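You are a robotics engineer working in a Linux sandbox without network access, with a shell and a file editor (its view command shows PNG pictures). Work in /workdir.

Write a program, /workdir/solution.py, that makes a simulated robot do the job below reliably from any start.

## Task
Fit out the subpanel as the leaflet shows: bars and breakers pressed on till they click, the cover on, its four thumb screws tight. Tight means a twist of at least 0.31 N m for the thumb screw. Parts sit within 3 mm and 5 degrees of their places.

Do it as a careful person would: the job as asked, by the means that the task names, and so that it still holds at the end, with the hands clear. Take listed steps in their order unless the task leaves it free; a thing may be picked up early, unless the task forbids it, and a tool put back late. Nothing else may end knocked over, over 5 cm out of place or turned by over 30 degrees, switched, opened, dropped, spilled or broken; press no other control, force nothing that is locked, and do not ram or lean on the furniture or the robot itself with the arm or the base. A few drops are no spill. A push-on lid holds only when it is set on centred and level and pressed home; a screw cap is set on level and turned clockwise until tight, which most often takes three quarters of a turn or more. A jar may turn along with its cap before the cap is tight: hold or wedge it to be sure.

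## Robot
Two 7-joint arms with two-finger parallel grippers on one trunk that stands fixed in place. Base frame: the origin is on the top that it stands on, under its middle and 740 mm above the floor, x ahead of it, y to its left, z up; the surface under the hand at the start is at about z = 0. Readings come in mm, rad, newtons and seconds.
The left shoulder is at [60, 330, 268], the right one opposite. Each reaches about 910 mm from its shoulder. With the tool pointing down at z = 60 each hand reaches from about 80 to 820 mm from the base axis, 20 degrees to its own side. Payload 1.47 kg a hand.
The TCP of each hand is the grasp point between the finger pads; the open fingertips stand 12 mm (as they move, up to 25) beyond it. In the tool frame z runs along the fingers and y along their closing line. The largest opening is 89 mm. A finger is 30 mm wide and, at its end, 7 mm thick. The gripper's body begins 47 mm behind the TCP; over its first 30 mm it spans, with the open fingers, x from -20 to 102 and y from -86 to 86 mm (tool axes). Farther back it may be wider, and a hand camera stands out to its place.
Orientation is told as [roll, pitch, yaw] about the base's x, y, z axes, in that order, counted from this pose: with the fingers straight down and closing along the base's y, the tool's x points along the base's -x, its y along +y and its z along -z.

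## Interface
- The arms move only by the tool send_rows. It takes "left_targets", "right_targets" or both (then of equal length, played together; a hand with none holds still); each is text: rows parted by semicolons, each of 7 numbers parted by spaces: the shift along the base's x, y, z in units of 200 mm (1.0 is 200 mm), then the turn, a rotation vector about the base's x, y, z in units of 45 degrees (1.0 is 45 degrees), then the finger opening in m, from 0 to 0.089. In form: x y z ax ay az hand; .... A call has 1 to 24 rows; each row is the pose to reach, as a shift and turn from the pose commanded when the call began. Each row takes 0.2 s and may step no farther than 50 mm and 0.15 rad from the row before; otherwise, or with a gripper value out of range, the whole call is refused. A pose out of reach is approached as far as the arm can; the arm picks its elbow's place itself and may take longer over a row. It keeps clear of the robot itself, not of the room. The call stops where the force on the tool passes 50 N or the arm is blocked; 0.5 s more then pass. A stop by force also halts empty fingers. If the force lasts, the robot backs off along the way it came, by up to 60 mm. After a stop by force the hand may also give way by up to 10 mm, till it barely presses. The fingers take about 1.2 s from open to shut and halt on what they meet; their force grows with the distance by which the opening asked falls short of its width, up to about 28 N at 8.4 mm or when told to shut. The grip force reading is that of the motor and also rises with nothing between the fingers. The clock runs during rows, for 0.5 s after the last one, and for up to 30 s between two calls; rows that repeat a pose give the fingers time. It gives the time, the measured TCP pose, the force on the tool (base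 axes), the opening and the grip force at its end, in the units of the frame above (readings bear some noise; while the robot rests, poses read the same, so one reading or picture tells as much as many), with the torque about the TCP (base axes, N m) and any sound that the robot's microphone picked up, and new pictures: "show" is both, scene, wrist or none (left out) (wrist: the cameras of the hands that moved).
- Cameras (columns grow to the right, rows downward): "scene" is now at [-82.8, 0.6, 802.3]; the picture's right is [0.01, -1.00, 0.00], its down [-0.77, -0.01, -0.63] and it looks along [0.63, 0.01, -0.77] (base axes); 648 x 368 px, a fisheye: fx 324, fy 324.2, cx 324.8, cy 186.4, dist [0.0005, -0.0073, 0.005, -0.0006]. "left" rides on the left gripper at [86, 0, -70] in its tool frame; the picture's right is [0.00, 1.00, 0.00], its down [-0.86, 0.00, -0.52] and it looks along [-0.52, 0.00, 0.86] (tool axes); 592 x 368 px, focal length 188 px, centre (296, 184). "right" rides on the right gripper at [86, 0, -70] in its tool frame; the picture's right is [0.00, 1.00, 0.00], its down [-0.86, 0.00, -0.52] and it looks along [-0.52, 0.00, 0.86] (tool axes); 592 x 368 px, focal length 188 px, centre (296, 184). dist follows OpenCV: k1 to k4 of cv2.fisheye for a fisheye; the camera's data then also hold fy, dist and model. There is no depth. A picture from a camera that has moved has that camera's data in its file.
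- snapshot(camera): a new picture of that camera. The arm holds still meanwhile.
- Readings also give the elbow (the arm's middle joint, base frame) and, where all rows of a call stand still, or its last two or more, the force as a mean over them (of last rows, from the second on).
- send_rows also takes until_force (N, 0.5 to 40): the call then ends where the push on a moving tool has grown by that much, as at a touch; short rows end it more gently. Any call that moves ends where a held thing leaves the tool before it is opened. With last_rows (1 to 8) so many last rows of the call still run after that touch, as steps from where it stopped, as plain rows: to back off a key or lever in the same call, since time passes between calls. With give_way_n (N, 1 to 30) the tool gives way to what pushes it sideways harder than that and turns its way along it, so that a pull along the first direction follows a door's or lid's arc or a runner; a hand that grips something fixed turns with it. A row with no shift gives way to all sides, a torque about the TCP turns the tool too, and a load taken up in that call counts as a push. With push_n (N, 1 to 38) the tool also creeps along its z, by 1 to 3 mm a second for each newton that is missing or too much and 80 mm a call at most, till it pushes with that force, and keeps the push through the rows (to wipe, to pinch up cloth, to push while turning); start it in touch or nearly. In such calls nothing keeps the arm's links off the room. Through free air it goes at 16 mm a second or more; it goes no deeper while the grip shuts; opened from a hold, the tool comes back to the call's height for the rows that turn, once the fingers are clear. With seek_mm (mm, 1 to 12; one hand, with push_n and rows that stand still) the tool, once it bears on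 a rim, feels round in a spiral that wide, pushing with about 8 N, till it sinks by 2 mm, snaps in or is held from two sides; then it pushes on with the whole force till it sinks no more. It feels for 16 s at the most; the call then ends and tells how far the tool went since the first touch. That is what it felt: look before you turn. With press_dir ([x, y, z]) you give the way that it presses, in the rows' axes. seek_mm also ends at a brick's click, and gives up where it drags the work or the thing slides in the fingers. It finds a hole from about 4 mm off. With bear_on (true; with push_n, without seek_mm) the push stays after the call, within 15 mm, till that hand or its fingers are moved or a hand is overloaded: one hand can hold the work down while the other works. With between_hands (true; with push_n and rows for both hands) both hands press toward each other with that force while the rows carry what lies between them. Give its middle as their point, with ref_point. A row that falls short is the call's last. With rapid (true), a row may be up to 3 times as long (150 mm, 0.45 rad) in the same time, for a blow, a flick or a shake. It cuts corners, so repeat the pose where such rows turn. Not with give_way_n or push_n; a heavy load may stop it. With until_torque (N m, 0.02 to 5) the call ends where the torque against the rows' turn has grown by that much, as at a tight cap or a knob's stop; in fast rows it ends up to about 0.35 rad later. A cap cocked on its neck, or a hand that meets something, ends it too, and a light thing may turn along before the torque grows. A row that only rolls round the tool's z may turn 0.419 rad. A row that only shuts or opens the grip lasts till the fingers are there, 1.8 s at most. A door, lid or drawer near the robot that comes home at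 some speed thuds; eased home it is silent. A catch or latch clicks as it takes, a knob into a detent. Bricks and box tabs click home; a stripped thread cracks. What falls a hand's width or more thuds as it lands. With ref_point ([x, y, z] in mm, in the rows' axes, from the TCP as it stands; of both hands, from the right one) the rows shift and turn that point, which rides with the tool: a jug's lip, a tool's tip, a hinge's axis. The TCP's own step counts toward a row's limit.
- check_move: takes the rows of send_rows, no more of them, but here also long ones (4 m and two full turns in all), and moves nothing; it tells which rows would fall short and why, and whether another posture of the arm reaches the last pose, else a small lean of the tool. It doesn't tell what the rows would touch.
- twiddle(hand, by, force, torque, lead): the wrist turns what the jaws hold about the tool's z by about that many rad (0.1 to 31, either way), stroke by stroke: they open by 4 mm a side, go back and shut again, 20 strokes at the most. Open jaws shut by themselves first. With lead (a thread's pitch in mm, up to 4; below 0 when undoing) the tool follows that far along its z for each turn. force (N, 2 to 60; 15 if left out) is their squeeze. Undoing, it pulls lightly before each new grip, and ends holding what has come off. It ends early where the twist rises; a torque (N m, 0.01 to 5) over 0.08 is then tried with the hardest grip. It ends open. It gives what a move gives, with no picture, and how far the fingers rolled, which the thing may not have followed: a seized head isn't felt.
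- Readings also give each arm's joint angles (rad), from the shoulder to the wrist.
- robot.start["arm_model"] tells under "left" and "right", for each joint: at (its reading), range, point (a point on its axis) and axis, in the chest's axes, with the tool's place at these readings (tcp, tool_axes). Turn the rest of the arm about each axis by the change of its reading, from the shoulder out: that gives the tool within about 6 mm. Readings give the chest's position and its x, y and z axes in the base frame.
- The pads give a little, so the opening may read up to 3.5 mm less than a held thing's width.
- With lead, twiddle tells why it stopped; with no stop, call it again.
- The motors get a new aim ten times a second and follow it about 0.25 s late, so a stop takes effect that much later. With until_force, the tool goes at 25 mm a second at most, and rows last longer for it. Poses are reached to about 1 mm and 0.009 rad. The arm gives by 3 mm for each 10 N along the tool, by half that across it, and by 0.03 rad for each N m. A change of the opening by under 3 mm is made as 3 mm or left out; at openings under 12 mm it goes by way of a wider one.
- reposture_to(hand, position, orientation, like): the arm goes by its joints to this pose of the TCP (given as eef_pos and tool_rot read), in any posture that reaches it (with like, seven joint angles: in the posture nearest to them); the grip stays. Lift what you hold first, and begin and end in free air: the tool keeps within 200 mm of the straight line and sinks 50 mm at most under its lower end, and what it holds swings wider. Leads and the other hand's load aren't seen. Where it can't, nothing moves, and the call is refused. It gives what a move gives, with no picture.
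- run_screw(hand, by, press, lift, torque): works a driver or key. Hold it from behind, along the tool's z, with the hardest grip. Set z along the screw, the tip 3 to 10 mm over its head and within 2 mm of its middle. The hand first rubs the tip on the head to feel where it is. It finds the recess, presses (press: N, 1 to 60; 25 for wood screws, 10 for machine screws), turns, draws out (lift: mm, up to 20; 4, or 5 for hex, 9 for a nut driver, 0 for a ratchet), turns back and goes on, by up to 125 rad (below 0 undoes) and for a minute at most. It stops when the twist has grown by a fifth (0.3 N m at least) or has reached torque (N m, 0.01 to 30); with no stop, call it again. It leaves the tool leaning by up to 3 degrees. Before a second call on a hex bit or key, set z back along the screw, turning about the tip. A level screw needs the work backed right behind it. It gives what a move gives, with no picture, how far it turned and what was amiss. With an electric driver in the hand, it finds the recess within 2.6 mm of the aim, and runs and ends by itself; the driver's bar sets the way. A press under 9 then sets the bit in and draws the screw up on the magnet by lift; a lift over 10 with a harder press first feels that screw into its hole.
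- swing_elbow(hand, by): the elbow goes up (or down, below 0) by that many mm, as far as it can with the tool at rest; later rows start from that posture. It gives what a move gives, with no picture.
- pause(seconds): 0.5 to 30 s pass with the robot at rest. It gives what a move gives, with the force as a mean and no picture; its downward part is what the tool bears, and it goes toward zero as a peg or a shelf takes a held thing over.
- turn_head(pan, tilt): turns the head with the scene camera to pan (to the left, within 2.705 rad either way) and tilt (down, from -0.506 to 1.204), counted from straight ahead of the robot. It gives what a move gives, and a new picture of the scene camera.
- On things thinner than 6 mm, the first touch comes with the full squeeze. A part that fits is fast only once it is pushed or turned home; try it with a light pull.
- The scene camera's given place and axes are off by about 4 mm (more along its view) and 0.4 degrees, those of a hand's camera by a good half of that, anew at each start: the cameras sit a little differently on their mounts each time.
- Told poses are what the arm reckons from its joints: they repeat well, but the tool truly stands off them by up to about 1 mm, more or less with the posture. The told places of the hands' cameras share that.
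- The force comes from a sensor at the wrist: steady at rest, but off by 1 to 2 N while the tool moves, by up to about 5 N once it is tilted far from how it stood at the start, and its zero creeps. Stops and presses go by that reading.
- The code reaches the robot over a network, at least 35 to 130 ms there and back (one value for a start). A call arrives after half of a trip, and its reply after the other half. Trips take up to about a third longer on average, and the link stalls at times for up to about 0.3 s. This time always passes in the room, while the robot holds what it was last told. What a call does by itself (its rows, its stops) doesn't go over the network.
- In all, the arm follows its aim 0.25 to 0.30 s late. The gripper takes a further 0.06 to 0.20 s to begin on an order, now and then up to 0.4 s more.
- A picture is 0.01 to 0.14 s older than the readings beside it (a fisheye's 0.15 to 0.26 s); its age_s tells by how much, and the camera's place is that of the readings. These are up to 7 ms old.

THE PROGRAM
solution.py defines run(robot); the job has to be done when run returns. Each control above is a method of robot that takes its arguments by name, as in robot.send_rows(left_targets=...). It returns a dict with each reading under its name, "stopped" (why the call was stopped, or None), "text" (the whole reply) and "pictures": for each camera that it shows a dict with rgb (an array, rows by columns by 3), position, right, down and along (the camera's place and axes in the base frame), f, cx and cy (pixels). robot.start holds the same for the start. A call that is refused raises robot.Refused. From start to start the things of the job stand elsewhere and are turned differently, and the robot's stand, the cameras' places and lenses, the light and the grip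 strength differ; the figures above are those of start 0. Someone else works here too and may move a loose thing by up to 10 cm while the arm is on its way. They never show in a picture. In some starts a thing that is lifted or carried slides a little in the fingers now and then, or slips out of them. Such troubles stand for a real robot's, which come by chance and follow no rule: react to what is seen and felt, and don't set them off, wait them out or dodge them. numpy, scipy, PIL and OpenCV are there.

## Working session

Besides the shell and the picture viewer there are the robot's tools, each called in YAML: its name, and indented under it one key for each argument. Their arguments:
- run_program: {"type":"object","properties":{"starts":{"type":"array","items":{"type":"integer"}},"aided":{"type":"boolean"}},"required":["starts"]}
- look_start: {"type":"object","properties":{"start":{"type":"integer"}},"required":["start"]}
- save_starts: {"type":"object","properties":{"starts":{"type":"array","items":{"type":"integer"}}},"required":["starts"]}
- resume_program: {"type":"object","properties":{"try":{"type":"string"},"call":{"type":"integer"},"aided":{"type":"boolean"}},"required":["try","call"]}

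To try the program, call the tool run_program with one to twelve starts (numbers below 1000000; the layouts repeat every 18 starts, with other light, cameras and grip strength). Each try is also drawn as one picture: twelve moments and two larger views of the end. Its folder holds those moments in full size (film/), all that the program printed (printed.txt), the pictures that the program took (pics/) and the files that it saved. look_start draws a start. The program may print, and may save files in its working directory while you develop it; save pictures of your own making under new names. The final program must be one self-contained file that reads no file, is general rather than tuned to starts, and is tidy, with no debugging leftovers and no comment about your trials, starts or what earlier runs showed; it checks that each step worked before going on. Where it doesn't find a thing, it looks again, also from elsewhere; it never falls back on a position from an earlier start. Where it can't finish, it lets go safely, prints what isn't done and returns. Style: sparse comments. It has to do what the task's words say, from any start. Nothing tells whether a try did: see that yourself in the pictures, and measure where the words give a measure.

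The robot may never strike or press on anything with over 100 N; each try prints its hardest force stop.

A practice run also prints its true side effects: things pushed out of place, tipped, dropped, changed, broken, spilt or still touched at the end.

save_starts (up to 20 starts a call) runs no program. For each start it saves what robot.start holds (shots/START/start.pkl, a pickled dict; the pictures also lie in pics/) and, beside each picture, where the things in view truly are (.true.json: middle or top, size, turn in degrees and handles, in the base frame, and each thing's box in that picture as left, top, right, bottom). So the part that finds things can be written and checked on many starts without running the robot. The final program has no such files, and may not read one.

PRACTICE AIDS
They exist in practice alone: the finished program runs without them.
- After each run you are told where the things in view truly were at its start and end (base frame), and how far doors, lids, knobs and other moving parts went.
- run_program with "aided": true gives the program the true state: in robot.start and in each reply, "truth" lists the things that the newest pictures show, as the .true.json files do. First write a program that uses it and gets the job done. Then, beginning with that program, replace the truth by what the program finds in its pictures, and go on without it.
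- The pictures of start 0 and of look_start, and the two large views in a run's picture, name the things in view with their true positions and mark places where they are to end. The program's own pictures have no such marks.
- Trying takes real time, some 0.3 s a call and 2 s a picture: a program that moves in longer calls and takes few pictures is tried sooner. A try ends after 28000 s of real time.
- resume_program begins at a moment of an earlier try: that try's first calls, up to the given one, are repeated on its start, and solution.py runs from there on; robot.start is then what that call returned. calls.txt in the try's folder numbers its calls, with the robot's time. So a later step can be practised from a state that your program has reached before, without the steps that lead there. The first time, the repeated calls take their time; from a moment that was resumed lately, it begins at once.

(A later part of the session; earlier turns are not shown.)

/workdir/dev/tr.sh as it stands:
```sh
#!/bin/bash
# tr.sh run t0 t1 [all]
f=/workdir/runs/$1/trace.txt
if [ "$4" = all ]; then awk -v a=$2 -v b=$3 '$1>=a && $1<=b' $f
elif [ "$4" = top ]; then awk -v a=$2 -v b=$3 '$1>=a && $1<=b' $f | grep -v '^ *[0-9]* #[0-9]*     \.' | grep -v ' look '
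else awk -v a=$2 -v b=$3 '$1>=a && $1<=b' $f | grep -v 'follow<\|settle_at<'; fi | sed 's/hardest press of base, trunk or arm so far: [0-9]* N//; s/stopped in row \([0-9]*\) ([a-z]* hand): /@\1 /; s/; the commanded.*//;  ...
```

run_program:
  starts: [124,115,118,126,130,131,133,134,136,137,140,142]
  aided: true

```text
start 124: the program ran to its end; ended at 1664 s after 730 calls; force stops 0; side effects: none; picture: runs/030_start124/film.png
truly, at the start (base frame, mm): dead front cover middle [501.0, -557.0, 37.0], turned -108.0 degrees; double breaker middle [424.0, 292.0, 51.0], turned 87.0 degrees; plug-on breaker middle [529.0, 91.0, 51.0], turned 87.0 degrees; plug-on breaker middle [540.0, 306.0, 51.0], turned 87.0 degrees; plug-on breaker middle [414.0, 96.0, 51.0], turned 87.0 degrees; plug-on breaker middle [532.0, 144.0, 51.0], turned 87.0 degrees; plug-on breaker middle [418.0, 159.0, 51.0], turned 87.0 degrees; plug-on breaker middle [537.0, 252.0, 51.0], turned 87.0 degrees; plug-on breaker middle [535.0, 198.0, 51.0], turned 87.0 degrees; plug-on breaker middle [421.0, 222.0, 51.0], turned 87.0 degrees; neutral bar middle [704.0, 185.0, 6.0], turned 93.0 degrees; ground bar middle [652.0, 60.0, 23.0], turned -95.0 degrees; thumb screw middle [615.0, 104.0, 21.0], turned 87.0 degrees; thumb screw middle [618.0, 164.0, 21.0], turned 87.0 degrees; thumb screw middle [621.0, 224.0, 21.0], turned 87.0 degrees; thumb screw middle [624.0, 372.0, 12.0], turned -15.0 degrees
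truly, at the end (base frame, mm): dead front cover middle [498.0, -118.0, 74.0], turned -90.0 degrees; double breaker middle [497.0, -221.0, 47.0], turned 90.0 degrees; plug-on breaker middle [498.0, -183.0, 47.0], turned 90.0 degrees; plug-on breaker middle [498.0, -157.0, 47.0], turned 90.0 degrees; plug-on breaker middle [498.0, -132.0, 47.0], turned 90.0 degrees; plug-on breaker middle [498.0, -106.0, 47.0], turned 90.0 degrees; plug-on breaker middle [498.0, -81.0, 47.0], turned 90.0 degrees; plug-on breaker middle [498.0, -5.0, 47.0], turned 90.0 degrees; plug-on breaker middle [498.0, -30.0, 47.0], turned 90.0 degrees; plug-on breaker middle [498.0, -56.0, 47.0], turned 90.0 degrees; thumb screw middle [580.0, -267.0, 62.0], turned 72.0 degrees; thumb screw middle [414.0, -267.0, 62.0], turned 45.0 degrees; thumb screw middle [581.0, 29.0, 62.0], turned -80.0 degrees; thumb screw middle [415.0, 29.0, 62.0], turned -45.0 degrees; cover rest middle [505.0, -458.0, 10.0], turned 106.0 degrees; breaker board middle [514.0, 199.0, 9.0], turned 89.0 degrees
1091 screw: it sticks where it is; trying again
1124 screw: it sticks where it is; trying again
end 1664.0 calls 730 pics 109 cpu 108

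start 115: the program ran to its end; ended at 1430 s after 586 calls; force stops 0; side effects: none; picture: runs/030_start115/film.png
truly, at the start (base frame, mm): dead front cover middle [385.0, -485.0, 38.0], turned -154.0 degrees; double breaker middle [362.0, 344.0, 51.0], turned 99.0 degrees; plug-on breaker middle [505.0, 168.0, 51.0], turned 99.0 degrees; plug-on breaker middle [472.0, 381.0, 51.0], turned 99.0 degrees; plug-on breaker middle [392.0, 150.0, 51.0], turned 99.0 degrees; plug-on breaker middle [497.0, 221.0, 51.0], turned 99.0 degrees; plug-on breaker middle [382.0, 212.0, 51.0], turned 99.0 degrees; plug-on breaker middle [481.0, 328.0, 51.0], turned 99.0 degrees; plug-on breaker middle [489.0, 274.0, 51.0], turned 99.0 degrees; plug-on breaker middle [372.0, 274.0, 51.0], turned 99.0 degrees; neutral bar middle [636.0, 339.0, 24.0], turned -97.0 degrees; ground bar middle [634.0, 232.0, 24.0], turned 99.0 degrees; thumb screw middle [689.0, 119.0, 14.0], turned 166.0 degrees; thumb screw middle [577.0, 258.0, 21.0], turned 99.0 degrees; thumb screw middle [568.0, 317.0, 21.0], turned 99.0 degrees; thumb screw middle [559.0, 376.0, 21.0], turned 99.0 degrees
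truly, at the end (base frame, mm): dead front cover middle [499.0, -70.0, 74.0], turned -90.0 degrees; double breaker middle [498.0, -171.0, 47.0], turned 90.0 degrees; plug-on breaker middle [498.0, -133.0, 47.0], turned 90.0 degrees; plug-on breaker middle [498.0, -108.0, 47.0], turned 90.0 degrees; plug-on breaker middle [498.0, -83.0, 47.0], turned 90.0 degrees; plug-on breaker middle [498.0, -57.0, 47.0], turned 90.0 degrees; plug-on breaker middle [498.0, -32.0, 47.0], turned 90.0 degrees; plug-on breaker middle [498.0, 44.0, 47.0], turned 90.0 degrees; plug-on breaker middle [498.0, 19.0, 47.0], turned 90.0 degrees; plug-on breaker middle [498.0, -6.0, 47.0], turned 90.0 degrees; thumb screw middle [581.0, -218.0, 62.0], turned 77.0 degrees; thumb screw middle [415.0, -218.0, 62.0], turned 67.0 degrees; thumb screw middle [581.0, 78.0, 62.0], turned -68.0 degrees; thumb screw middle [415.0, 78.0, 62.0], turned -66.0 degrees; cover rest middle [420.0, -407.0, 10.0], turned 99.0 degrees; breaker board middle [484.0, 274.0, 9.0], turned 99.0 degrees
end 1430.4 calls 586 pics 79 cpu 42

start 118: the program ran to its end; ended at 1796 s after 746 calls; force stops 0; side effects: none; picture: runs/030_start118/film.png
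truly, at the start (base frame, mm): dead front cover middle [546.0, -510.0, 34.0], turned 103.0 degrees; double breaker middle [403.0, 293.0, 51.0], turned 90.0 degrees; plug-on breaker middle [518.0, 97.0, 51.0], turned 90.0 degrees; plug-on breaker middle [518.0, 313.0, 51.0], turned 90.0 degrees; plug-on breaker middle [403.0, 97.0, 51.0], turned 90.0 degrees; plug-on breaker middle [518.0, 151.0, 51.0], turned 90.0 degrees; plug-on breaker middle [403.0, 160.0, 51.0], turned 90.0 degrees; plug-on breaker middle [518.0, 259.0, 51.0], turned 90.0 degrees; plug-on breaker middle [518.0, 205.0, 51.0], turned 90.0 degrees; plug-on breaker middle [403.0, 223.0, 51.0], turned 90.0 degrees; neutral bar middle [655.0, 269.0, 24.0], turned 90.0 degrees; ground bar middle [688.0, 118.0, 6.0], turned -92.0 degrees; thumb screw middle [601.0, 374.0, 14.0], turned -165.0 degrees; thumb screw middle [603.0, 175.0, 21.0], turned 90.0 degrees; thumb screw middle [603.0, 235.0, 21.0], turned 90.0 degrees; thumb screw middle [603.0, 295.0, 21.0], turned 90.0 degrees
truly, at the end (base frame, mm): dead front cover middle [498.0, -119.0, 74.0], turned 90.0 degrees; double breaker middle [497.0, -221.0, 47.0], turned 90.0 degrees; plug-on breaker middle [498.0, -183.0, 47.0], turned 90.0 degrees; plug-on breaker middle [498.0, -158.0, 47.0], turned 90.0 degrees; plug-on breaker middle [498.0, -132.0, 47.0], turned 90.0 degrees; plug-on breaker middle [498.0, -107.0, 47.0], turned 90.0 degrees; plug-on breaker middle [498.0, -81.0, 47.0], turned 90.0 degrees; plug-on breaker middle [498.0, -5.0, 47.0], turned 90.0 degrees; plug-on breaker middle [498.0, -31.0, 47.0], turned 90.0 degrees; plug-on breaker middle [498.0, -56.0, 47.0], turned 90.0 degrees; thumb screw middle [415.0, 29.0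, 62.0], turned -40.0 degrees; thumb screw middle [580.0, -268.0, 62.0], turned -77.0 degrees; thumb screw middle [414.0, -267.0, 62.0], turned -14.0 degrees; thumb screw middle [581.0, 28.0, 62.0], turned -84.0 degrees; cover rest middle [506.0, -447.0, 10.0], turned 101.0 degrees; breaker board middle [495.0, 205.0, 9.0], turned 90.0 degrees
end 1795.7 calls 746 pics 108 cpu 93

start 126: the program ran to its end; ended at 1444 s after 607 calls; force stops 0; side effects: none; picture: runs/030_start126/film.png
truly, at the start (base frame, mm): dead front cover middle [501.0, -486.0, 38.0], turned -6.0 degrees; double breaker middle [401.0, 296.0, 51.0], turned 90.0 degrees; plug-on breaker middle [517.0, 101.0, 51.0], turned 90.0 degrees; plug-on breaker middle [516.0, 317.0, 51.0], turned 90.0 degrees; plug-on breaker middle [402.0, 100.0, 51.0], turned 90.0 degrees; plug-on breaker middle [516.0, 155.0, 51.0], turned 90.0 degrees; plug-on breaker middle [401.0, 163.0, 51.0], turned 90.0 degrees; plug-on breaker middle [516.0, 263.0, 51.0], turned 90.0 degrees; plug-on breaker middle [516.0, 209.0, 51.0], turned 90.0 degrees; plug-on breaker middle [401.0, 226.0, 51.0], turned 90.0 degrees; neutral bar middle [678.0, 320.0, 23.0], turned 43.0 degrees; ground bar middle [653.0, 145.0, 24.0], turned 90.0 degrees; thumb screw middle [602.0, 119.0, 21.0], turned 90.0 degrees; thumb screw middle [668.0, 63.0, 14.0], turned -50.0 degrees; thumb screw middle [601.0, 239.0, 21.0], turned 90.0 degrees; thumb screw middle [687.0, 238.0, 9.0], turned 52.0 degrees
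truly, at the end (base frame, mm): dead front cover middle [498.0, -120.0, 74.0], turned -90.0 degrees; double breaker middle [498.0, -222.0, 47.0], turned 90.0 degrees; plug-on breaker middle [498.0, -184.0, 47.0], turned 90.0 degrees; plug-on breaker middle [498.0, -158.0, 47.0], turned 90.0 degrees; plug-on breaker middle [498.0, -133.0, 47.0], turned 90.0 degrees; plug-on breaker middle [498.0, -108.0, 47.0], turned 90.0 degrees; plug-on breaker middle [498.0, -82.0, 47.0], turned 90.0 degrees; plug-on breaker middle [498.0, -6.0, 47.0], turned 90.0 degrees; plug-on breaker middle [498.0, -31.0, 47.0], turned 90.0 degrees; plug-on breaker middle [498.0, -57.0, 47.0], turned 90.0 degrees; thumb screw middle [415.0, -268.0, 62.0], turned -18.0 degrees; thumb screw middle [581.0, -268.0, 62.0], turned -64.0 degrees; thumb screw middle [581.0, 28.0, 62.0], turned -82.0 degrees; thumb screw middle [415.0, 28.0, 62.0], turned 57.0 degrees; cover rest middle [476.0, -441.0, 10.0], turned 86.0 degrees; breaker board middle [511.0, 209.0, 9.0], turned 90.0 degrees
end 1444.0 calls 607 pics 85 cpu 73

start 130: the program ran to its end; ended at 1647 s after 713 calls; force stops 0; side effects: none; picture: runs/030_start130/film.png
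truly, at the start (base frame, mm): dead front cover middle [465.0, -386.0, 38.0], turned -175.0 degrees; double breaker middle [403.0, 393.0, 51.0], turned 90.0 degrees; plug-on breaker middle [518.0, 197.0, 51.0], turned 90.0 degrees; plug-on breaker middle [518.0, 413.0, 51.0], turned 90.0 degrees; plug-on breaker middle [403.0, 197.0, 51.0], turned 90.0 degrees; plug-on breaker middle [518.0, 251.0, 51.0], turned 90.0 degrees; plug-on breaker middle [403.0, 260.0, 51.0], turned 90.0 degrees; plug-on breaker middle [518.0, 359.0, 51.0], turned 90.0 degrees; plug-on breaker middle [518.0, 305.0, 51.0], turned 90.0 degrees; plug-on breaker middle [403.0, 323.0, 51.0], turned 90.0 degrees; neutral bar middle [654.0, 430.0, 24.0], turned -102.0 degrees; ground bar middle [655.0, 241.0, 24.0], turned 90.0 degrees; thumb screw middle [598.0, 159.0, 12.0], turned 180.0 degrees; thumb screw middle [603.0, 275.0, 21.0], turned 90.0 degrees; thumb screw middle [689.0, 313.0, 14.0], turned -11.0 degrees; thumb screw middle [603.0, 395.0, 21.0], turned 90.0 degrees
truly, at the end (base frame, mm): dead front cover middle [470.0, -36.0, 74.0], turned -81.0 degrees; double breaker middle [486.0, -136.0, 47.0], turned 99.0 degrees; plug-on breaker middle [480.0, -98.0, 47.0], turned 99.0 degrees; plug-on breaker middle [476.0, -73.0, 47.0], turned 99.0 degrees; plug-on breaker middle [472.0, -48.0, 47.0], turned 99.0 degrees; plug-on breaker middle [468.0, -23.0, 47.0], turned 99.0 degrees; plug-on breaker middle [464.0, 2.0, 47.0], turned 99.0 degrees; plug-on breaker middle [453.0, 77.0, 47.0], turned 99.0 degrees; plug-on breaker middle [457.0, 52.0, 47.0], turned 99.0 degrees; plug-on breaker middle [460.0, 27.0, 47.0], turned 99.0 degrees; thumb screw middle [575.0, -169.0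, 62.0], turned 59.0 degrees; thumb screw middle [411.0, -195.0, 62.0], turned 71.0 degrees; thumb screw middle [529.0, 123.0, 62.0], turned -19.0 degrees; thumb screw middle [365.0, 98.0, 62.0], turned -75.0 degrees; cover rest middle [485.0, -338.0, 10.0], turned 97.0 degrees; breaker board middle [513.0, 305.0, 9.0], turned 90.0 degrees
end 1647.4 calls 713 pics 87 cpu 105

start 131: the program ran to its end; ended at 2008 s after 864 calls; force stops 0; side effects: none; picture: runs/030_start131/film.png
truly, at the start (base frame, mm): dead front cover middle [509.0, -512.0, 38.0], turned 118.0 degrees; double breaker middle [403.0, 293.0, 51.0], turned 90.0 degrees; plug-on breaker middle [518.0, 97.0, 51.0], turned 90.0 degrees; plug-on breaker middle [518.0, 313.0, 51.0], turned 90.0 degrees; plug-on breaker middle [403.0, 97.0, 51.0], turned 90.0 degrees; plug-on breaker middle [518.0, 151.0, 51.0], turned 90.0 degrees; plug-on breaker middle [403.0, 160.0, 51.0], turned 90.0 degrees; plug-on breaker middle [518.0, 259.0, 51.0], turned 90.0 degrees; plug-on breaker middle [518.0, 205.0, 51.0], turned 90.0 degrees; plug-on breaker middle [403.0, 223.0, 51.0], turned 90.0 degrees; neutral bar middle [655.0, 269.0, 24.0], turned 90.0 degrees; ground bar middle [674.0, 161.0, 24.0], turned -57.0 degrees; thumb screw middle [603.0, 115.0, 21.0], turned 90.0 degrees; thumb screw middle [600.0, 62.0, 12.0], turned -1.0 degrees; thumb screw middle [603.0, 235.0, 21.0], turned 90.0 degrees; thumb screw middle [603.0, 391.0, 14.0], turned -54.0 degrees
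truly, at the end (base frame, mm): dead front cover middle [498.0, -119.0, 74.0], turned 90.0 degrees; double breaker middle [498.0, -221.0, 47.0], turned 90.0 degrees; plug-on breaker middle [498.0, -183.0, 47.0], turned 90.0 degrees; plug-on breaker middle [498.0, -158.0, 47.0], turned 90.0 degrees; plug-on breaker middle [498.0, -132.0, 47.0], turned 90.0 degrees; plug-on breaker middle [498.0, -107.0, 47.0], turned 90.0 degrees; plug-on breaker middle [498.0, -81.0, 47.0], turned 90.0 degrees; plug-on breaker middle [498.0, -5.0, 47.0], turned 90.0 degrees; plug-on breaker middle [498.0, -31.0, 47.0], turned 90.0 degrees; plug-on breaker middle [498.0, -56.0, 47.0], turned 90.0 degrees; thumb screw middle [581.0, -268.0, 62.0], turned -77.0 degrees; thumb screw middle [415.0, -267.0, 62.0], turned 111.0 degrees; thumb screw middle [581.0, 28.0, 62.0], turned 89.0 degrees; thumb screw middle [415.0, 29.0, 62.0], turned 166.0 degrees; cover rest middle [503.0, -436.0, 10.0], turned 87.0 degrees; breaker board middle [513.0, 205.0, 9.0], turned 90.0 degrees
end 2007.8 calls 864 pics 182 cpu 204

start 133: the program ran to its end; ended at 1390 s after 592 calls; force stops 0; side effects: none; picture: runs/030_start133/film.png
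truly, at the start (base frame, mm): dead front cover middle [385.0, -485.0, 38.0], turned -154.0 degrees; double breaker middle [362.0, 344.0, 51.0], turned 99.0 degrees; plug-on breaker middle [505.0, 168.0, 51.0], turned 99.0 degrees; plug-on breaker middle [472.0, 381.0, 51.0], turned 99.0 degrees; plug-on breaker middle [392.0, 150.0, 51.0], turned 99.0 degrees; plug-on breaker middle [497.0, 221.0, 51.0], turned 99.0 degrees; plug-on breaker middle [382.0, 212.0, 51.0], turned 99.0 degrees; plug-on breaker middle [481.0, 328.0, 51.0], turned 99.0 degrees; plug-on breaker middle [489.0, 274.0, 51.0], turned 99.0 degrees; plug-on breaker middle [372.0, 274.0, 51.0], turned 99.0 degrees; neutral bar middle [636.0, 339.0, 24.0], turned -97.0 degrees; ground bar middle [634.0, 232.0, 24.0], turned 99.0 degrees; thumb screw middle [689.0, 119.0, 14.0], turned 166.0 degrees; thumb screw middle [577.0, 258.0, 21.0], turned 99.0 degrees; thumb screw middle [568.0, 317.0, 21.0], turned 99.0 degrees; thumb screw middle [559.0, 376.0, 21.0], turned 99.0 degrees
truly, at the end (base frame, mm): dead front cover middle [498.0, -70.0, 74.0], turned -90.0 degrees; double breaker middle [498.0, -172.0, 47.0], turned 90.0 degrees; plug-on breaker middle [498.0, -133.0, 47.0], turned 90.0 degrees; plug-on breaker middle [498.0, -108.0, 47.0], turned 90.0 degrees; plug-on breaker middle [498.0, -83.0, 47.0], turned 90.0 degrees; plug-on breaker middle [498.0, -57.0, 47.0], turned 90.0 degrees; plug-on breaker middle [498.0, -32.0, 47.0], turned 90.0 degrees; plug-on breaker middle [498.0, 44.0, 47.0], turned 90.0 degrees; plug-on breaker middle [498.0, 19.0, 47.0], turned 90.0 degrees; plug-on breaker middle [498.0, -6.0, 47.0], turned 90.0 degrees; thumb screw middle [581.0, -218.0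, 62.0], turned 74.0 degrees; thumb screw middle [415.0, -218.0, 62.0], turned -5.0 degrees; thumb screw middle [581.0, 78.0, 62.0], turned 92.0 degrees; thumb screw middle [415.0, 78.0, 62.0], turned -79.0 degrees; cover rest middle [420.0, -407.0, 10.0], turned 99.0 degrees; breaker board middle [484.0, 274.0, 9.0], turned 99.0 degrees
end 1389.5 calls 592 pics 79 cpu 43

start 134: the program ran to its end; ended at 1562 s after 650 calls; force stops 0; side effects: none; picture: runs/030_start134/film.png
truly, at the start (base frame, mm): dead front cover middle [440.0, -460.0, 38.0], turned 7.0 degrees; double breaker middle [365.0, 290.0, 51.0], turned 90.0 degrees; plug-on breaker middle [481.0, 94.0, 51.0], turned 90.0 degrees; plug-on breaker middle [480.0, 310.0, 51.0], turned 90.0 degrees; plug-on breaker middle [366.0, 94.0, 51.0], turned 90.0 degrees; plug-on breaker middle [481.0, 148.0, 51.0], turned 90.0 degrees; plug-on breaker middle [366.0, 157.0, 51.0], turned 90.0 degrees; plug-on breaker middle [481.0, 256.0, 51.0], turned 90.0 degrees; plug-on breaker middle [481.0, 202.0, 51.0], turned 90.0 degrees; plug-on breaker middle [366.0, 220.0, 51.0], turned 90.0 degrees; neutral bar middle [617.0, 266.0, 24.0], turned 90.0 degrees; ground bar middle [618.0, 138.0, 24.0], turned 90.0 degrees; thumb screw middle [566.0, 112.0, 21.0], turned 90.0 degrees; thumb screw middle [566.0, 172.0, 21.0], turned 90.0 degrees; thumb screw middle [566.0, 232.0, 21.0], turned 90.0 degrees; thumb screw middle [565.0, 292.0, 21.0], turned 90.0 degrees
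truly, at the end (base frame, mm): dead front cover middle [498.0, -119.0, 74.0], turned 90.0 degrees; double breaker middle [497.0, -221.0, 47.0], turned 90.0 degrees; plug-on breaker middle [497.0, -183.0, 47.0], turned 90.0 degrees; plug-on breaker middle [497.0, -157.0, 47.0], turned 90.0 degrees; plug-on breaker middle [497.0, -132.0, 47.0], turned 90.0 degrees; plug-on breaker middle [497.0, -106.0, 47.0], turned 90.0 degrees; plug-on breaker middle [497.0, -81.0, 47.0], turned 90.0 degrees; plug-on breaker middle [497.0, -5.0, 47.0], turned 90.0 degrees; plug-on breaker middle [497.0, -30.0, 47.0], turned 90.0 degrees; plug-on breaker middle [497.0, -56.0, 47.0], turned 90.0 degrees; thumb screw middle [580.0, -267.0, 62.0], turned -87.0 degrees; thumb screw middle [414.0, -267.0, 62.0], turned -14.0 degrees; thumb screw middle [580.0, 29.0, 62.0], turned -81.0 degrees; thumb screw middle [414.0, 29.0, 62.0], turned -88.0 degrees; cover rest middle [469.0, -461.0, 10.0], turned 98.0 degrees; breaker board middle [476.0, 202.0, 9.0], turned 90.0 degrees
220 white: it slipped out of the fingers; trying again
end 1561.7 calls 650 pics 98 cpu 110

start 136: the program ran to its end; ended at 1817 s after 808 calls; force stops 0; side effects: none; picture: runs/030_start136/film.png
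truly, at the start (base frame, mm): dead front cover middle [546.0, -510.0, 34.0], turned 103.0 degrees; double breaker middle [403.0, 293.0, 51.0], turned 90.0 degrees; plug-on breaker middle [518.0, 97.0, 51.0], turned 90.0 degrees; plug-on breaker middle [518.0, 313.0, 51.0], turned 90.0 degrees; plug-on breaker middle [403.0, 97.0, 51.0], turned 90.0 degrees; plug-on breaker middle [518.0, 151.0, 51.0], turned 90.0 degrees; plug-on breaker middle [403.0, 160.0, 51.0], turned 90.0 degrees; plug-on breaker middle [518.0, 259.0, 51.0], turned 90.0 degrees; plug-on breaker middle [518.0, 205.0, 51.0], turned 90.0 degrees; plug-on breaker middle [403.0, 223.0, 51.0], turned 90.0 degrees; neutral bar middle [655.0, 269.0, 24.0], turned 90.0 degrees; ground bar middle [688.0, 118.0, 6.0], turned -92.0 degrees; thumb screw middle [601.0, 374.0, 14.0], turned -165.0 degrees; thumb screw middle [603.0, 175.0, 21.0], turned 90.0 degrees; thumb screw middle [603.0, 235.0, 21.0], turned 90.0 degrees; thumb screw middle [603.0, 295.0, 21.0], turned 90.0 degrees
truly, at the end (base frame, mm): dead front cover middle [498.0, -119.0, 74.0], turned 90.0 degrees; double breaker middle [498.0, -221.0, 47.0], turned 90.0 degrees; plug-on breaker middle [498.0, -183.0, 47.0], turned 90.0 degrees; plug-on breaker middle [497.0, -158.0, 47.0], turned 90.0 degrees; plug-on breaker middle [498.0, -132.0, 47.0], turned 90.0 degrees; plug-on breaker middle [498.0, -107.0, 47.0], turned 90.0 degrees; plug-on breaker middle [498.0, -82.0, 47.0], turned 90.0 degrees; plug-on breaker middle [498.0, -5.0, 47.0], turned 90.0 degrees; plug-on breaker middle [498.0, -31.0, 47.0], turned 90.0 degrees; plug-on breaker middle [498.0, -56.0, 47.0], turned 90.0 degrees; thumb screw middle [415.0, 28.0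, 62.0], turned 124.0 degrees; thumb screw middle [581.0, -268.0, 62.0], turned -77.0 degrees; thumb screw middle [415.0, -268.0, 62.0], turned 170.0 degrees; thumb screw middle [581.0, 28.0, 62.0], turned -78.0 degrees; cover rest middle [506.0, -447.0, 10.0], turned 101.0 degrees; breaker board middle [493.0, 206.0, 9.0], turned 90.0 degrees
643 red: it does not go into its place; trying again
1178 screw: it sticks where it is; trying again
1553 screw: it slipped out of the fingers; trying again
1585 screw: it is not where it was; trying again
end 1817.0 calls 808 pics 119 cpu 128

start 137: the program ran to its end; ended at 1480 s after 612 calls; force stops 0; side effects: none; picture: runs/030_start137/film.png
truly, at the start (base frame, mm): dead front cover middle [424.0, -394.0, 38.0], turned -171.0 degrees; double breaker middle [403.0, 393.0, 51.0], turned 90.0 degrees; plug-on breaker middle [518.0, 197.0, 51.0], turned 90.0 degrees; plug-on breaker middle [518.0, 413.0, 51.0], turned 90.0 degrees; plug-on breaker middle [403.0, 197.0, 51.0], turned 90.0 degrees; plug-on breaker middle [518.0, 251.0, 51.0], turned 90.0 degrees; plug-on breaker middle [403.0, 260.0, 51.0], turned 90.0 degrees; plug-on breaker middle [518.0, 359.0, 51.0], turned 90.0 degrees; plug-on breaker middle [518.0, 305.0, 51.0], turned 90.0 degrees; plug-on breaker middle [403.0, 323.0, 51.0], turned 90.0 degrees; neutral bar middle [655.0, 369.0, 24.0], turned 90.0 degrees; ground bar middle [655.0, 241.0, 24.0], turned 90.0 degrees; thumb screw middle [617.0, 143.0, 14.0], turned 165.0 degrees; thumb screw middle [587.0, 446.0, 9.0], turned 108.0 degrees; thumb screw middle [603.0, 396.0, 21.0], turned -20.0 degrees; thumb screw middle [690.0, 418.0, 14.0], turned -5.0 degrees
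truly, at the end (base frame, mm): dead front cover middle [498.0, -19.0, 74.0], turned -90.0 degrees; double breaker middle [497.0, -121.0, 47.0], turned 90.0 degrees; plug-on breaker middle [497.0, -83.0, 47.0], turned 90.0 degrees; plug-on breaker middle [497.0, -58.0, 47.0], turned 90.0 degrees; plug-on breaker middle [497.0, -33.0, 47.0], turned 90.0 degrees; plug-on breaker middle [497.0, -7.0, 47.0], turned 90.0 degrees; plug-on breaker middle [497.0, 18.0, 47.0], turned 90.0 degrees; plug-on breaker middle [497.0, 94.0, 47.0], turned 90.0 degrees; plug-on breaker middle [497.0, 69.0, 47.0], turned 90.0 degrees; plug-on breaker middle [497.0, 44.0, 47.0], turned 90.0 degrees; thumb screw middle [580.0, -168.0, 62.0], turned -71.0 degrees; thumb screw middle [414.0, 128.0, 62.0], turned -164.0 degrees; thumb screw middle [414.0, -168.0, 62.0], turned 73.0 degrees; thumb screw middle [580.0, 128.0, 62.0], turned -98.0 degrees; cover rest middle [446.0, -356.0, 10.0], turned 84.0 degrees; breaker board middle [513.0, 305.0, 9.0], turned 90.0 degrees
end 1480.2 calls 612 pics 89 cpu 67

start 140: the program ran to its end; ended at 1137 s after 649 calls; force stops 0; side effects: none; picture: runs/030_start140/film.png
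truly, at the start (base frame, mm): dead front cover middle [429.0, -469.0, 38.0], turned 17.0 degrees; double breaker middle [403.0, 343.0, 51.0], turned 90.0 degrees; plug-on breaker middle [518.0, 147.0, 51.0], turned 90.0 degrees; plug-on breaker middle [518.0, 363.0, 51.0], turned 90.0 degrees; plug-on breaker middle [403.0, 147.0, 51.0], turned 90.0 degrees; plug-on breaker middle [518.0, 201.0, 51.0], turned 90.0 degrees; plug-on breaker middle [403.0, 210.0, 51.0], turned 90.0 degrees; plug-on breaker middle [518.0, 309.0, 51.0], turned 90.0 degrees; plug-on breaker middle [518.0, 255.0, 51.0], turned 90.0 degrees; plug-on breaker middle [403.0, 273.0, 51.0], turned 90.0 degrees; neutral bar middle [709.0, 373.0, 6.0], turned -95.0 degrees; ground bar middle [642.0, 265.0, 24.0], turned -82.0 degrees; thumb screw middle [603.0, 165.0, 21.0], turned 90.0 degrees; thumb screw middle [603.0, 225.0, 21.0], turned 90.0 degrees; thumb screw middle [603.0, 285.0, 21.0], turned 90.0 degrees; thumb screw middle [599.0, 396.0, 14.0], turned -161.0 degrees
truly, at the end (base frame, mm): dead front cover middle [499.0, -70.0, 74.0], turned 90.0 degrees; double breaker middle [498.0, -172.0, 48.0], turned 90.0 degrees; plug-on breaker middle [498.0, -134.0, 47.0], turned 90.0 degrees; plug-on breaker middle [498.0, -108.0, 47.0], turned 90.0 degrees; plug-on breaker middle [498.0, -83.0, 47.0], turned 90.0 degrees; plug-on breaker middle [498.0, -58.0, 47.0], turned 90.0 degrees; plug-on breaker middle [498.0, -32.0, 47.0], turned 90.0 degrees; plug-on breaker middle [498.0, 44.0, 48.0], turned 90.0 degrees; plug-on breaker middle [498.0, 19.0, 48.0], turned 90.0 degrees; plug-on breaker middle [498.0, -7.0, 47.0], turned 90.0 degrees; neutral bar middle [426.0, -25.0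, 36.0], turned 90.0 degrees; thumb screw middle [580.0, 166.0, 21.0], turned 90.0 degrees; thumb screw middle [581.0, 226.0, 21.0], turned 90.0 degrees; thumb screw middle [581.0, 285.0, 21.0], turned 90.0 degrees; thumb screw middle [599.0, 396.0, 14.0], turned -161.0 degrees; cover rest middle [455.0, -402.0, 10.0], turned 90.0 degrees
1134 cover: it could not be put on
1134 not done: cover, thumb screw 1, thumb screw 2, thumb screw 3, thumb screw 4, all breakers latched
end 1136.5 calls 649 pics 123 cpu 93

start 142: the program ran to its end; ended at 1922 s after 798 calls; force stops 0; side effects: none; picture: runs/030_start142/film.png
truly, at the start (base frame, mm): dead front cover middle [501.0, -557.0, 37.0], turned -108.0 degrees; double breaker middle [424.0, 292.0, 51.0], turned 87.0 degrees; plug-on breaker middle [529.0, 91.0, 51.0], turned 87.0 degrees; plug-on breaker middle [540.0, 306.0, 51.0], turned 87.0 degrees; plug-on breaker middle [414.0, 96.0, 51.0], turned 87.0 degrees; plug-on breaker middle [532.0, 144.0, 51.0], turned 87.0 degrees; plug-on breaker middle [418.0, 159.0, 51.0], turned 87.0 degrees; plug-on breaker middle [537.0, 252.0, 51.0], turned 87.0 degrees; plug-on breaker middle [535.0, 198.0, 51.0], turned 87.0 degrees; plug-on breaker middle [421.0, 222.0, 51.0], turned 87.0 degrees; neutral bar middle [704.0, 185.0, 6.0], turned 93.0 degrees; ground bar middle [652.0, 60.0, 23.0], turned -95.0 degrees; thumb screw middle [615.0, 104.0, 21.0], turned 87.0 degrees; thumb screw middle [618.0, 164.0, 21.0], turned 87.0 degrees; thumb screw middle [621.0, 224.0, 21.0], turned 87.0 degrees; thumb screw middle [624.0, 372.0, 12.0], turned -15.0 degrees
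truly, at the end (base frame, mm): dead front cover middle [497.0, -120.0, 74.0], turned -90.0 degrees; double breaker middle [496.0, -221.0, 47.0], turned 90.0 degrees; plug-on breaker middle [497.0, -183.0, 47.0], turned 90.0 degrees; plug-on breaker middle [497.0, -158.0, 47.0], turned 90.0 degrees; plug-on breaker middle [497.0, -132.0, 47.0], turned 90.0 degrees; plug-on breaker middle [497.0, -107.0, 47.0], turned 90.0 degrees; plug-on breaker middle [497.0, -81.0, 47.0], turned 90.0 degrees; plug-on breaker middle [497.0, -5.0, 47.0], turned 90.0 degrees; plug-on breaker middle [497.0, -31.0, 47.0], turned 90.0 degrees; plug-on breaker middle [497.0, -56.0, 47.0], turned 90.0 degrees; thumb screw middle [579.0, -268.0, 62.0], turned 117.0 degrees; thumb screw middle [413.0, -267.0, 62.0], turned -74.0 degrees; thumb screw middle [580.0, 28.0, 62.0], turned -104.0 degrees; thumb screw middle [414.0, 29.0, 62.0], turned 168.0 degrees; cover rest middle [505.0, -458.0, 10.0], turned 106.0 degrees; breaker board middle [514.0, 199.0, 9.0], turned 89.0 degrees
243 silver: it is not where it was; trying again
end 1922.0 calls 798 pics 121 cpu 131
```

```bash
cd /workdir && dev/tr.sh 030_start140 640 1140 top | grep -v "cover_in_hand" | cut -c1-150 | head -60
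```

```text
 641 #334 fit pick d [-0.8 -0.4 0 ] turn [0 0 0.2] m 0.82
 658 #342 in_hand d [-0.1 0 0 ] turn [0 0.3 0 ] m 0.41
 658 #342 fit track_box d [0.2 0.2 0 ] turn [0 0 0.1] m 0.81
 684 #358 PRINT done: blue breaker in slot 6
 684 #358 INSTALL blue [ 0 63.5 14.2]
 684 #358 PLAN blue [384 275 17.7] tilt 0 yaw -0.8 -> [497.7 -5.9 14.2] tilt 0 yaw -0.3 left cost 30 w 44 op 56 rel 54 g [ 0 5.5 66.8] leans 7 7 cpu 2
 693 #362 fit pick d [ 0.1 -1.1 0 ] turn [0 0 0.1] m 0.80
 709 #370 in_hand d [-0.1 0 0 ] turn [ 0 0.6 0 ] m 0.43
 709 #370 fit track_box d [0.8 0.1 0 ] turn [ 0 0 0] m 0.85
 732 #384 PRINT done: blue breaker in slot 8
 732 #384 INSTALL blue [ 0 114.3 14.2]
 732 #384 PLAN blue [499 309.7 17.7] tilt 0 yaw -0.8 -> [498.8 45 14.2] tilt 0 yaw -0.3 left cost 6 w 44 op 56 rel 54 g [ 0 8 63.9] leans 0 0 cpu 1.2
 738 #388 fit pick d [-1.3 -0.4 0 ] turn [0 0 0.5] m 0.82
 754 #396 in_hand d [-0.2 0 -0.1] turn [0 0.5 0 ] m 0.44
 754 #396 fit track_box d [-1.4 -0.5 0 ] turn [ 0 0 0] m 0.90
 779 #409 PRINT done: blue breaker in slot 10
 779 #409 INSTALL cover
 787 #414 fit track_box d [1.4 0.7 0 ] turn [0 0 0.7] m 0.60
 793 #418 fit locate_cover d [ 0.4 0.6 -0.3] turn [-0.2 -0.5 -0.1] m 0.85
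 793 #418 COVER [ 429.2 -468.7 20.8] tilt 1 yaw 107.1
 799 #422 fit pick_cover d [-0.2 -0.3 0 ] turn [ 0 0 0.1] m 0.84
 839 #447 fit locate_cover d [0.1 0.2 0.3] turn [-0.2 -0.5 0 ] m 0.76
 839 #447 COVER [499 -69.2 58.1] tilt 0 yaw -179.7
 841 #450 fit pick_cover d [0 -0.7 0 ] turn [0 0 0.1] m 0.62
 880 #475 fit locate_cover d [ 0.5 0.9 -0.2] turn [-0.6 -0.4 0 ] m 0.76
 880 #475 COVER [498.3 -70.4 57.9] tilt 0 yaw -179.8
 886 #478 fit pick_cover d [-1 -0.5 0 ] turn [0 0 0.2] m 0.70
 934 #511 fit locate_cover d [0.8 0.1 0.2] turn [-0.1 -0.3 -0.2] m 0.72
 934 #511 COVER [499.2 -67.8 58.3] tilt 0 yaw -179.6
 936 #514 fit pick_cover d [-0.3 0.3 0 ] turn [0 0 0.2] m 0.64
 974 #539 fit locate_cover d [ 0.6 1.3 -0.1] turn [-0.9 -0.4 -0.1] m 0.74
 974 #539 COVER [498.1 -70 58.2] tilt 0 yaw -179.9
 980 #542 fit pick_cover d [-0.8 -0.8 0 ] turn [0 0 0.3] m 0.63
1017 #567 fit locate_cover d [0 -0.5 0.1] turn [ 0.1 -0.6 0 ] m 0.76
1017 #567 COVER [499 -68.5 58.3] tilt 1 yaw -179.6
1020 #570 fit pick_cover d [0.3 1.2 0 ] turn [0 0 0] m 0.64
1060 #597 fit locate_cover d [0.6 1.1 0.2] turn [-0.4 -0.6 0 ] m 0.68
1060 #597 COVER [498.9 -70.2 58.3] tilt 0 yaw -179.8
1063 #600 fit pick_cover d [-0.1 -0.1 0 ] turn [0 0 0.1] m 0.64
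1101 #625 fit locate_cover d [0.1 0.5 0.2] turn [-0.5 -0.6 0 ] m 0.78
1101 #625 COVER [498.7 -70 58.1] tilt 0 yaw -179.6
1104 #628 fit pick_cover d [ 0.3 -0.3 0 ] turn [ 0 0 0.1] m 0.58
1134 #647 PRINT cover: it could not be put on
1134 #647 PRINT not done: cover, thumb screw 1, thumb screw 2, thumb screw 3, thumb screw 4, all breakers latched
1134 #647 LET GO
1136 #649 END
```

```bash
cd /workdir && dev/tr.sh 030_start130 900 1700 top | grep "track_box\|INSTALL\|PRINT\|PUSH" | awk '/track_box/{ if ($0 !~ /d \[-?0(\.[0-9])? +-?0(\.[0-9])? /) print; next} {print}' | cut -c1-150 | head -50
```

```text
 981 #464 fit track_box d [-1.6 0.6 0 ] turn [ 0 0 -0.2] m 0.91
 981 #464 PRINT done: thumb screw 1
 981 #464 INSTALL screw [ -83 -148 51]
1012 #482 fit track_box d [ 0.5 -0.9 0 ] turn [0 0 0.3] m 0.80
1146 #511 fit track_box d [-0.3 1.1 0 ] turn [ 0 0 -0.2] m 0.89
1146 #511 PRINT done: thumb screw 2
1146 #511 INSTALL screw [ 83 148 51]
1180 #529 fit track_box d [ 0.8 -1.9 0 ] turn [0 0 0.3] m 0.91
1347 #558 fit track_box d [-0.8 3.4 0 ] turn [ 0 0 -0.8] m 0.16
1347 #558 fit track_box d [-102.9 -90.9 0 ] turn [ 0 0 25.1] m 0.66
1347 #558 PRINT done: thumb screw 3
1347 #558 INSTALL screw [-83 148 51]
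1510 #602 PRINT done: thumb screw 4
1644 #711 PRINT done: all breakers latched
```

```bash
cd /workdir && dev/tr.sh 030_start130 1180 1530 all | grep -v " look " | sed 's/ J .*//; s/ln \[[^]]*\] //' | cut -c1-260 | tail -n +6 | head -80; grep -c "" runs/030_start130/trace.txt; grep "heard" runs/030_start140/trace.txt | sed 's/.*heard/heard/; s/ J .*//' | sort | uniq -c
```

```text
1185 #532  l ease_to<arrived<feel_in<put [589.1 127.8 91.2] yaw 180 F [0.3 0 0.2] T [80 20 10] op 24.3 @11 TOUCH
1186 #533  l grip<release<put<bring_nearer [589.1 127.8 91.1] yaw 180 F [ 0 -0.1 -0.2] op 34.4
1188 #534  l rise<tighten [589.3 128.4 128.3] yaw 180 F [ 0 -0.1 -0.4] op 34.4
1190 #535  l swing<travel<tighten [580.9 127.7 128.7] yaw -111 F [ 0.1 -0.2 -0.3] op 34.4
1191 #536  l grip<travel<tighten [580.9 127.7 128.7] yaw -111 F [ 0 -0.2 -0.1] op 37.6
1192 #537  l ease_to<travel<tighten [580.9 127.9 122.2] yaw -111 F [-0.1 -0.1 -0.7] op 37.6
1192 #538 fit tighten d [0.1 0.4 0 ] turn [ 0 0 0] m 0.77
1193 #539  l swing<tighten [580.7 128.1 112.8] yaw -111 F [ 0 0 -0.1] op 37.6
1196 #540  l ease_to<tighten [580.9 127.8 92.4] yaw -111 F [0 0.1 0.1] op 37.6
1227 #541  l tighten [580.8 127.5 91.1] yaw 70 F [-0.1 0 -0.3] op 37.6 fingers rolled: 9.407 strokes: 4
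1228 #542  l grip<tighten [580.8 127.5 91.1] yaw 70 F [-0.2 0.1 -0.2] op 37.6
1229 #543  l tighten [580.5 128 115 ] yaw 70 F [ 0 0 -0.3] op 37.6
1233 #544  l swing<tighten [580.7 128.5 112.8] yaw -111 F [ 0 -0.4 -0.2] op 37.6
1236 #545  l ease_to<tighten [580.8 128.1 91.3] yaw -111 F [ 0 -0.1 -0.1] op 37.6
1267 #546  l tighten [581.1 128.1 90.4] yaw 70 F [ 0 0.1 -0.3] op 37.6 fingers rolled: 9.407 strokes: 4
1268 #547  l grip<tighten [581.1 128.1 90.4] yaw 70 F [ 0 -0.1 -0.1] op 37.6
1269 #548  l tighten [580.8 128.4 114.3] yaw 70 F [ 0 0 -0.5] op 37.6
1273 #549  l swing<tighten [580.6 128 112.8] yaw -111 F [-0.1 -0.4 -0.2] op 37.6
1276 #550  l ease_to<tighten [580.8 128.2 90.2] yaw -111 F [ 0 -0.2 0 ] op 37.6
1338 #551  l tighten [580.5 128.3 89.8] yaw 131 F [-0.1 0 -0.5] T [-10 -20 0] op 36.9 fingers rolled: 6.562 strokes: 9 stopped: the twist at the wrist rose to the torque asked for J
1338 #552  l grip<tighten [580.5 128.3 89.8] yaw 131 F [-0.1 -0.1 -0.5] op 36.9
1340 #553  l tighten [580.3 128.1 113.4] yaw 131 F [ 0.3 0 -0.5] op 36.9
1340 #554  l rise<travel<view_from<refind_box [580.7 128.2 129.2] yaw 131 F [-0.1 -0.1 -0.6] op 36.9
1344 #555  l swing<travel<view_from<refind_box [487.8 71.7 156.7] yaw 150 F [-0.1 -1.1 -1.3] op 36.9 heard: pop
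1345 #556  l swing<travel<view_from<refind_box [477.6 -20.3 239.7] yaw -180 F [ 0 -0.1 -0.4] op 36.9
1347 #557  l grip<travel<view_from<refind_box [477.7 -20.3 239.6] yaw -180 F [-0.1 0.1 -0.3] op 88.7
1347 #558 fit track_box d [-0.8 3.4 0 ] turn [ 0 0 -0.8] m 0.16
1347 #558 fit track_box d [-102.9 -90.9 0 ] turn [ 0 0 25.1] m 0.66
1347 #558 PRINT done: thumb screw 3
1347 #558 INSTALL screw [-83 148 51]
1350 #559  l swing<travel<view_from<close_views [603.2 394 130.2] yaw -180 F [ 0.1 -0.4 -0.4] op 88.7
1354 #561  l swing<travel<view_from<close_views [602.8 395.1 129.6] yaw -90 F [-0.1 -0.3 -0.2] op 88.7
1354 #562 found screw 2 [('0.71', '[603.1 394.9 6.7] tilt 0 yaw -2.7')] cpu 0
1354 #562 INSPECT screw [602.5 394.9 20.8] -> [603.1 394.9 6.7] tilt 0 yaw -2.7 cpu 0
1354 #562 PLAN screw [603.1 394.9 6.7] tilt 0 yaw -2.7 -> [364.5 97 51 ] tilt 0 yaw -140.9 left cost 6 w 25 op 37 rel 35 g [0 0 39.8] leans 0 0 cpu 0.9
1356 #563  l swing<travel<pick<bring_nearer [602.7 395 128.4] yaw -123 F [-0.1 -0.4 -0.4] op 88.7
1358 #564  l grip<travel<pick<bring_nearer [602.8 395.2 128.4] yaw -123 F [-0.1 -0.2 -0.5] op 37.6
1360 #565  l ease_to<travel<pick<bring_nearer [603.3 395.4 91.1] yaw -123 F [ 0 -0.3 -0.3] op 37.6
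1360 #566 fit pick d [-0.1 0 0 ] turn [ 0 0 0] m 0.75
1361 #567  l swing<pick<bring_nearer [603.4 395 88.4] yaw -123 F [ 0.1 0 -0.1] op 37.6
1366 #568  l ease_to<pick<bring_nearer [603.1 394.9 46.7] yaw -123 F [ 0.1 -0.3 -0.4] op 37.6
1368 #569  l grip<pick<bring_nearer [603 394.9 46.6] yaw -123 F [-0.1 -0.3 -0.3] op 24.3
1370 #570  l ease_to<draw_out<lift<bring_nearer [603 395.4 61.2] yaw -123 F [ 0.1 -0.4 -0.5] op 24.3
1372 #571  l rise<lift<bring_nearer [602.9 395.3 143.4] yaw -123 F [ 0 -0.4 -0.7] op 24.3
1375 #572  l swing<travel<put<bring_nearer [363.8 97.2 143.7] yaw 99 F [ 0.1 -0.1 -0.4] op 24.3
1377 #573  l ease_to<travel<put<bring_nearer [364.7 96.9 110 ] yaw 99 F [ 0.1 -0.2 -0.1] op 24.3
1377 #574 in_hand d [0 0 0] turn [0 0 0] m 0.78
1377 #574 fit track_box d [0.9 0.6 0 ] turn [ 0 0 0] m 0.85
1378 #575  l swing<aim<put<bring_nearer [366.2 97.9 110.1] yaw 99 F [-0.1 -0.2 -0.5] op 24.3
1379 #576  l ease_to<feel_in<put<bring_nearer [366.3 97.5 100.2] yaw 99 F [ 0 -0.3 -0.3] op 24.3
1382 #577  l ease_to<arrived<feel_in<put [365.4 97.7 90.5] yaw 99 F [-0.6 -0.3 -0.4] T [ 70 -30 0] op 24.3 @11 TOUCH
1383 #578  l grip<release<put<bring_nearer [366.3 97.7 90.5] yaw 99 F [-0.1 -0.3 -0.4] op 34.4
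1384 #579  l rise<tighten [366.4 97.8 128.7] yaw 99 F [ 0 -0.2 -0.3] op 34.4
1387 #580  l swing<travel<tighten [365.5 97.7 128.2] yaw -127 F [-0.4 -0.3 -0.4] op 34.4
1389 #581  l grip<travel<tighten [365.5 97.7 128.2] yaw -127 F [-0.2 -0.1 -0.2] op 37.6
1390 #582  l ease_to<travel<tighten [365.9 97.6 123.3] yaw -127 F [ 0.1 -0.2 0 ] op 37.6
1390 #583 fit tighten d [-0.2 0.4 0 ] turn [ 0 0 0] m 0.75
1391 #584  l swing<tighten [365.6 98.2 112.9] yaw -127 F [ 0 -0.3 -0.3] op 37.6
1394 #585  l ease_to<tighten [364.9 98.3 92.8] yaw -127 F [-0.1 -0.2 -0.1] op 37.6
1425 #586  l tighten [365.6 97.7 91.7] yaw 54 F [ 0 -0.1 -0.2] op 37.6 fingers rolled: 9.407 strokes: 4
1426 #587  l grip<tighten [365.6 97.7 91.7] yaw 54 F [ 0 -0.2 -0.1] op 37.6
1427 #588  l tighten [364.7 98.1 115.1] yaw 54 F [ 0.2 -0.2 -0.3] op 37.6
1431 #589  l swing<tighten [365.6 97.8 112.6] yaw -127 F [ 0 -0.3 -0.2] op 37.6
1434 #590  l ease_to<tighten [365.3 97.6 91.8] yaw -127 F [ 0 -0.5 -0.3] op 37.6
1465 #591  l tighten [365.3 97.5 89.7] yaw 54 F [ 0 -0.3 -0.2] op 37.6 fingers rolled: 9.407 strokes: 4
1466 #592  l grip<tighten [365.3 97.5 89.7] yaw 54 F [ 0 -0.4 -0.2] op 37.6
1467 #593  l tighten [365 97.7 114.4] yaw 54 F [ 0.1 -0.3 -0.1] op 37.6
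1471 #594  l swing<tighten [365.1 97.9 113.2] yaw -127 F [ 0.2 -0.4 -0.2] op 37.6
1474 #595  l ease_to<tighten [365.1 98.1 90.2] yaw -127 F [ 0.2 -0.4 0 ] op 37.6
1502 #596  l tighten [365.4 97.5 89.7] yaw 82 F [ 0 -0.4 0 ] T [ 40 -20 -10] op 36.9 fingers rolled: 6.44 strokes: 4 stopped: the twist at the wrist rose to the torque asked for
1503 #597  l grip<tighten [365.4 97.5 89.7] yaw 82 F [ 0.1 -0.4 0.1] op 36.9
1504 #598  l tighten [365 97.7 114.1] yaw 82 F [ 0.1 -0.4 -0.3] op 36.9
1505 #599  l rise<travel<view_from<refind_box [365.1 97.4 128.3] yaw 82 F [ 0 -0.6 -0.3] op 36.9
1508 #600  l swing<travel<view_from<refind_box [451.5 -35.7 240.4] yaw -180 F [-0.2 -0.4 0 ] op 36.9
1510 #601  l grip<travel<view_from<refind_box [451.4 -35.5 240.1] yaw -180 F [-0.2 -0.3 -0.1] op 88.7
1510 #602 fit track_box d [-0.9 -0.5 0 ] turn [ 0 0 0] m 0.88
1510 #602 PRINT done: thumb screw 4
1511 #603  l swing<travel<press_on<press_home [448.8 -26.4 127.8] yaw -171 F [ 0 -0.7 0 ] op 88.7
1513 #604  l grip<travel<press_on<press_home [448.6 -26.3 128.3] yaw -171 F [-0.1 -0.6 0.2] op 0.0
1514 #605  l ease_to<travel<press_on<press_home [448.8 -26.6 110.5] yaw -171 F [-0.2 -0.4 0 ] op 0.0
885
      3 heard: pop
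      1 heard: pop, pop, pop, pop, pop
     11 heard: snap
      1 heard: snap, snap, snap
```

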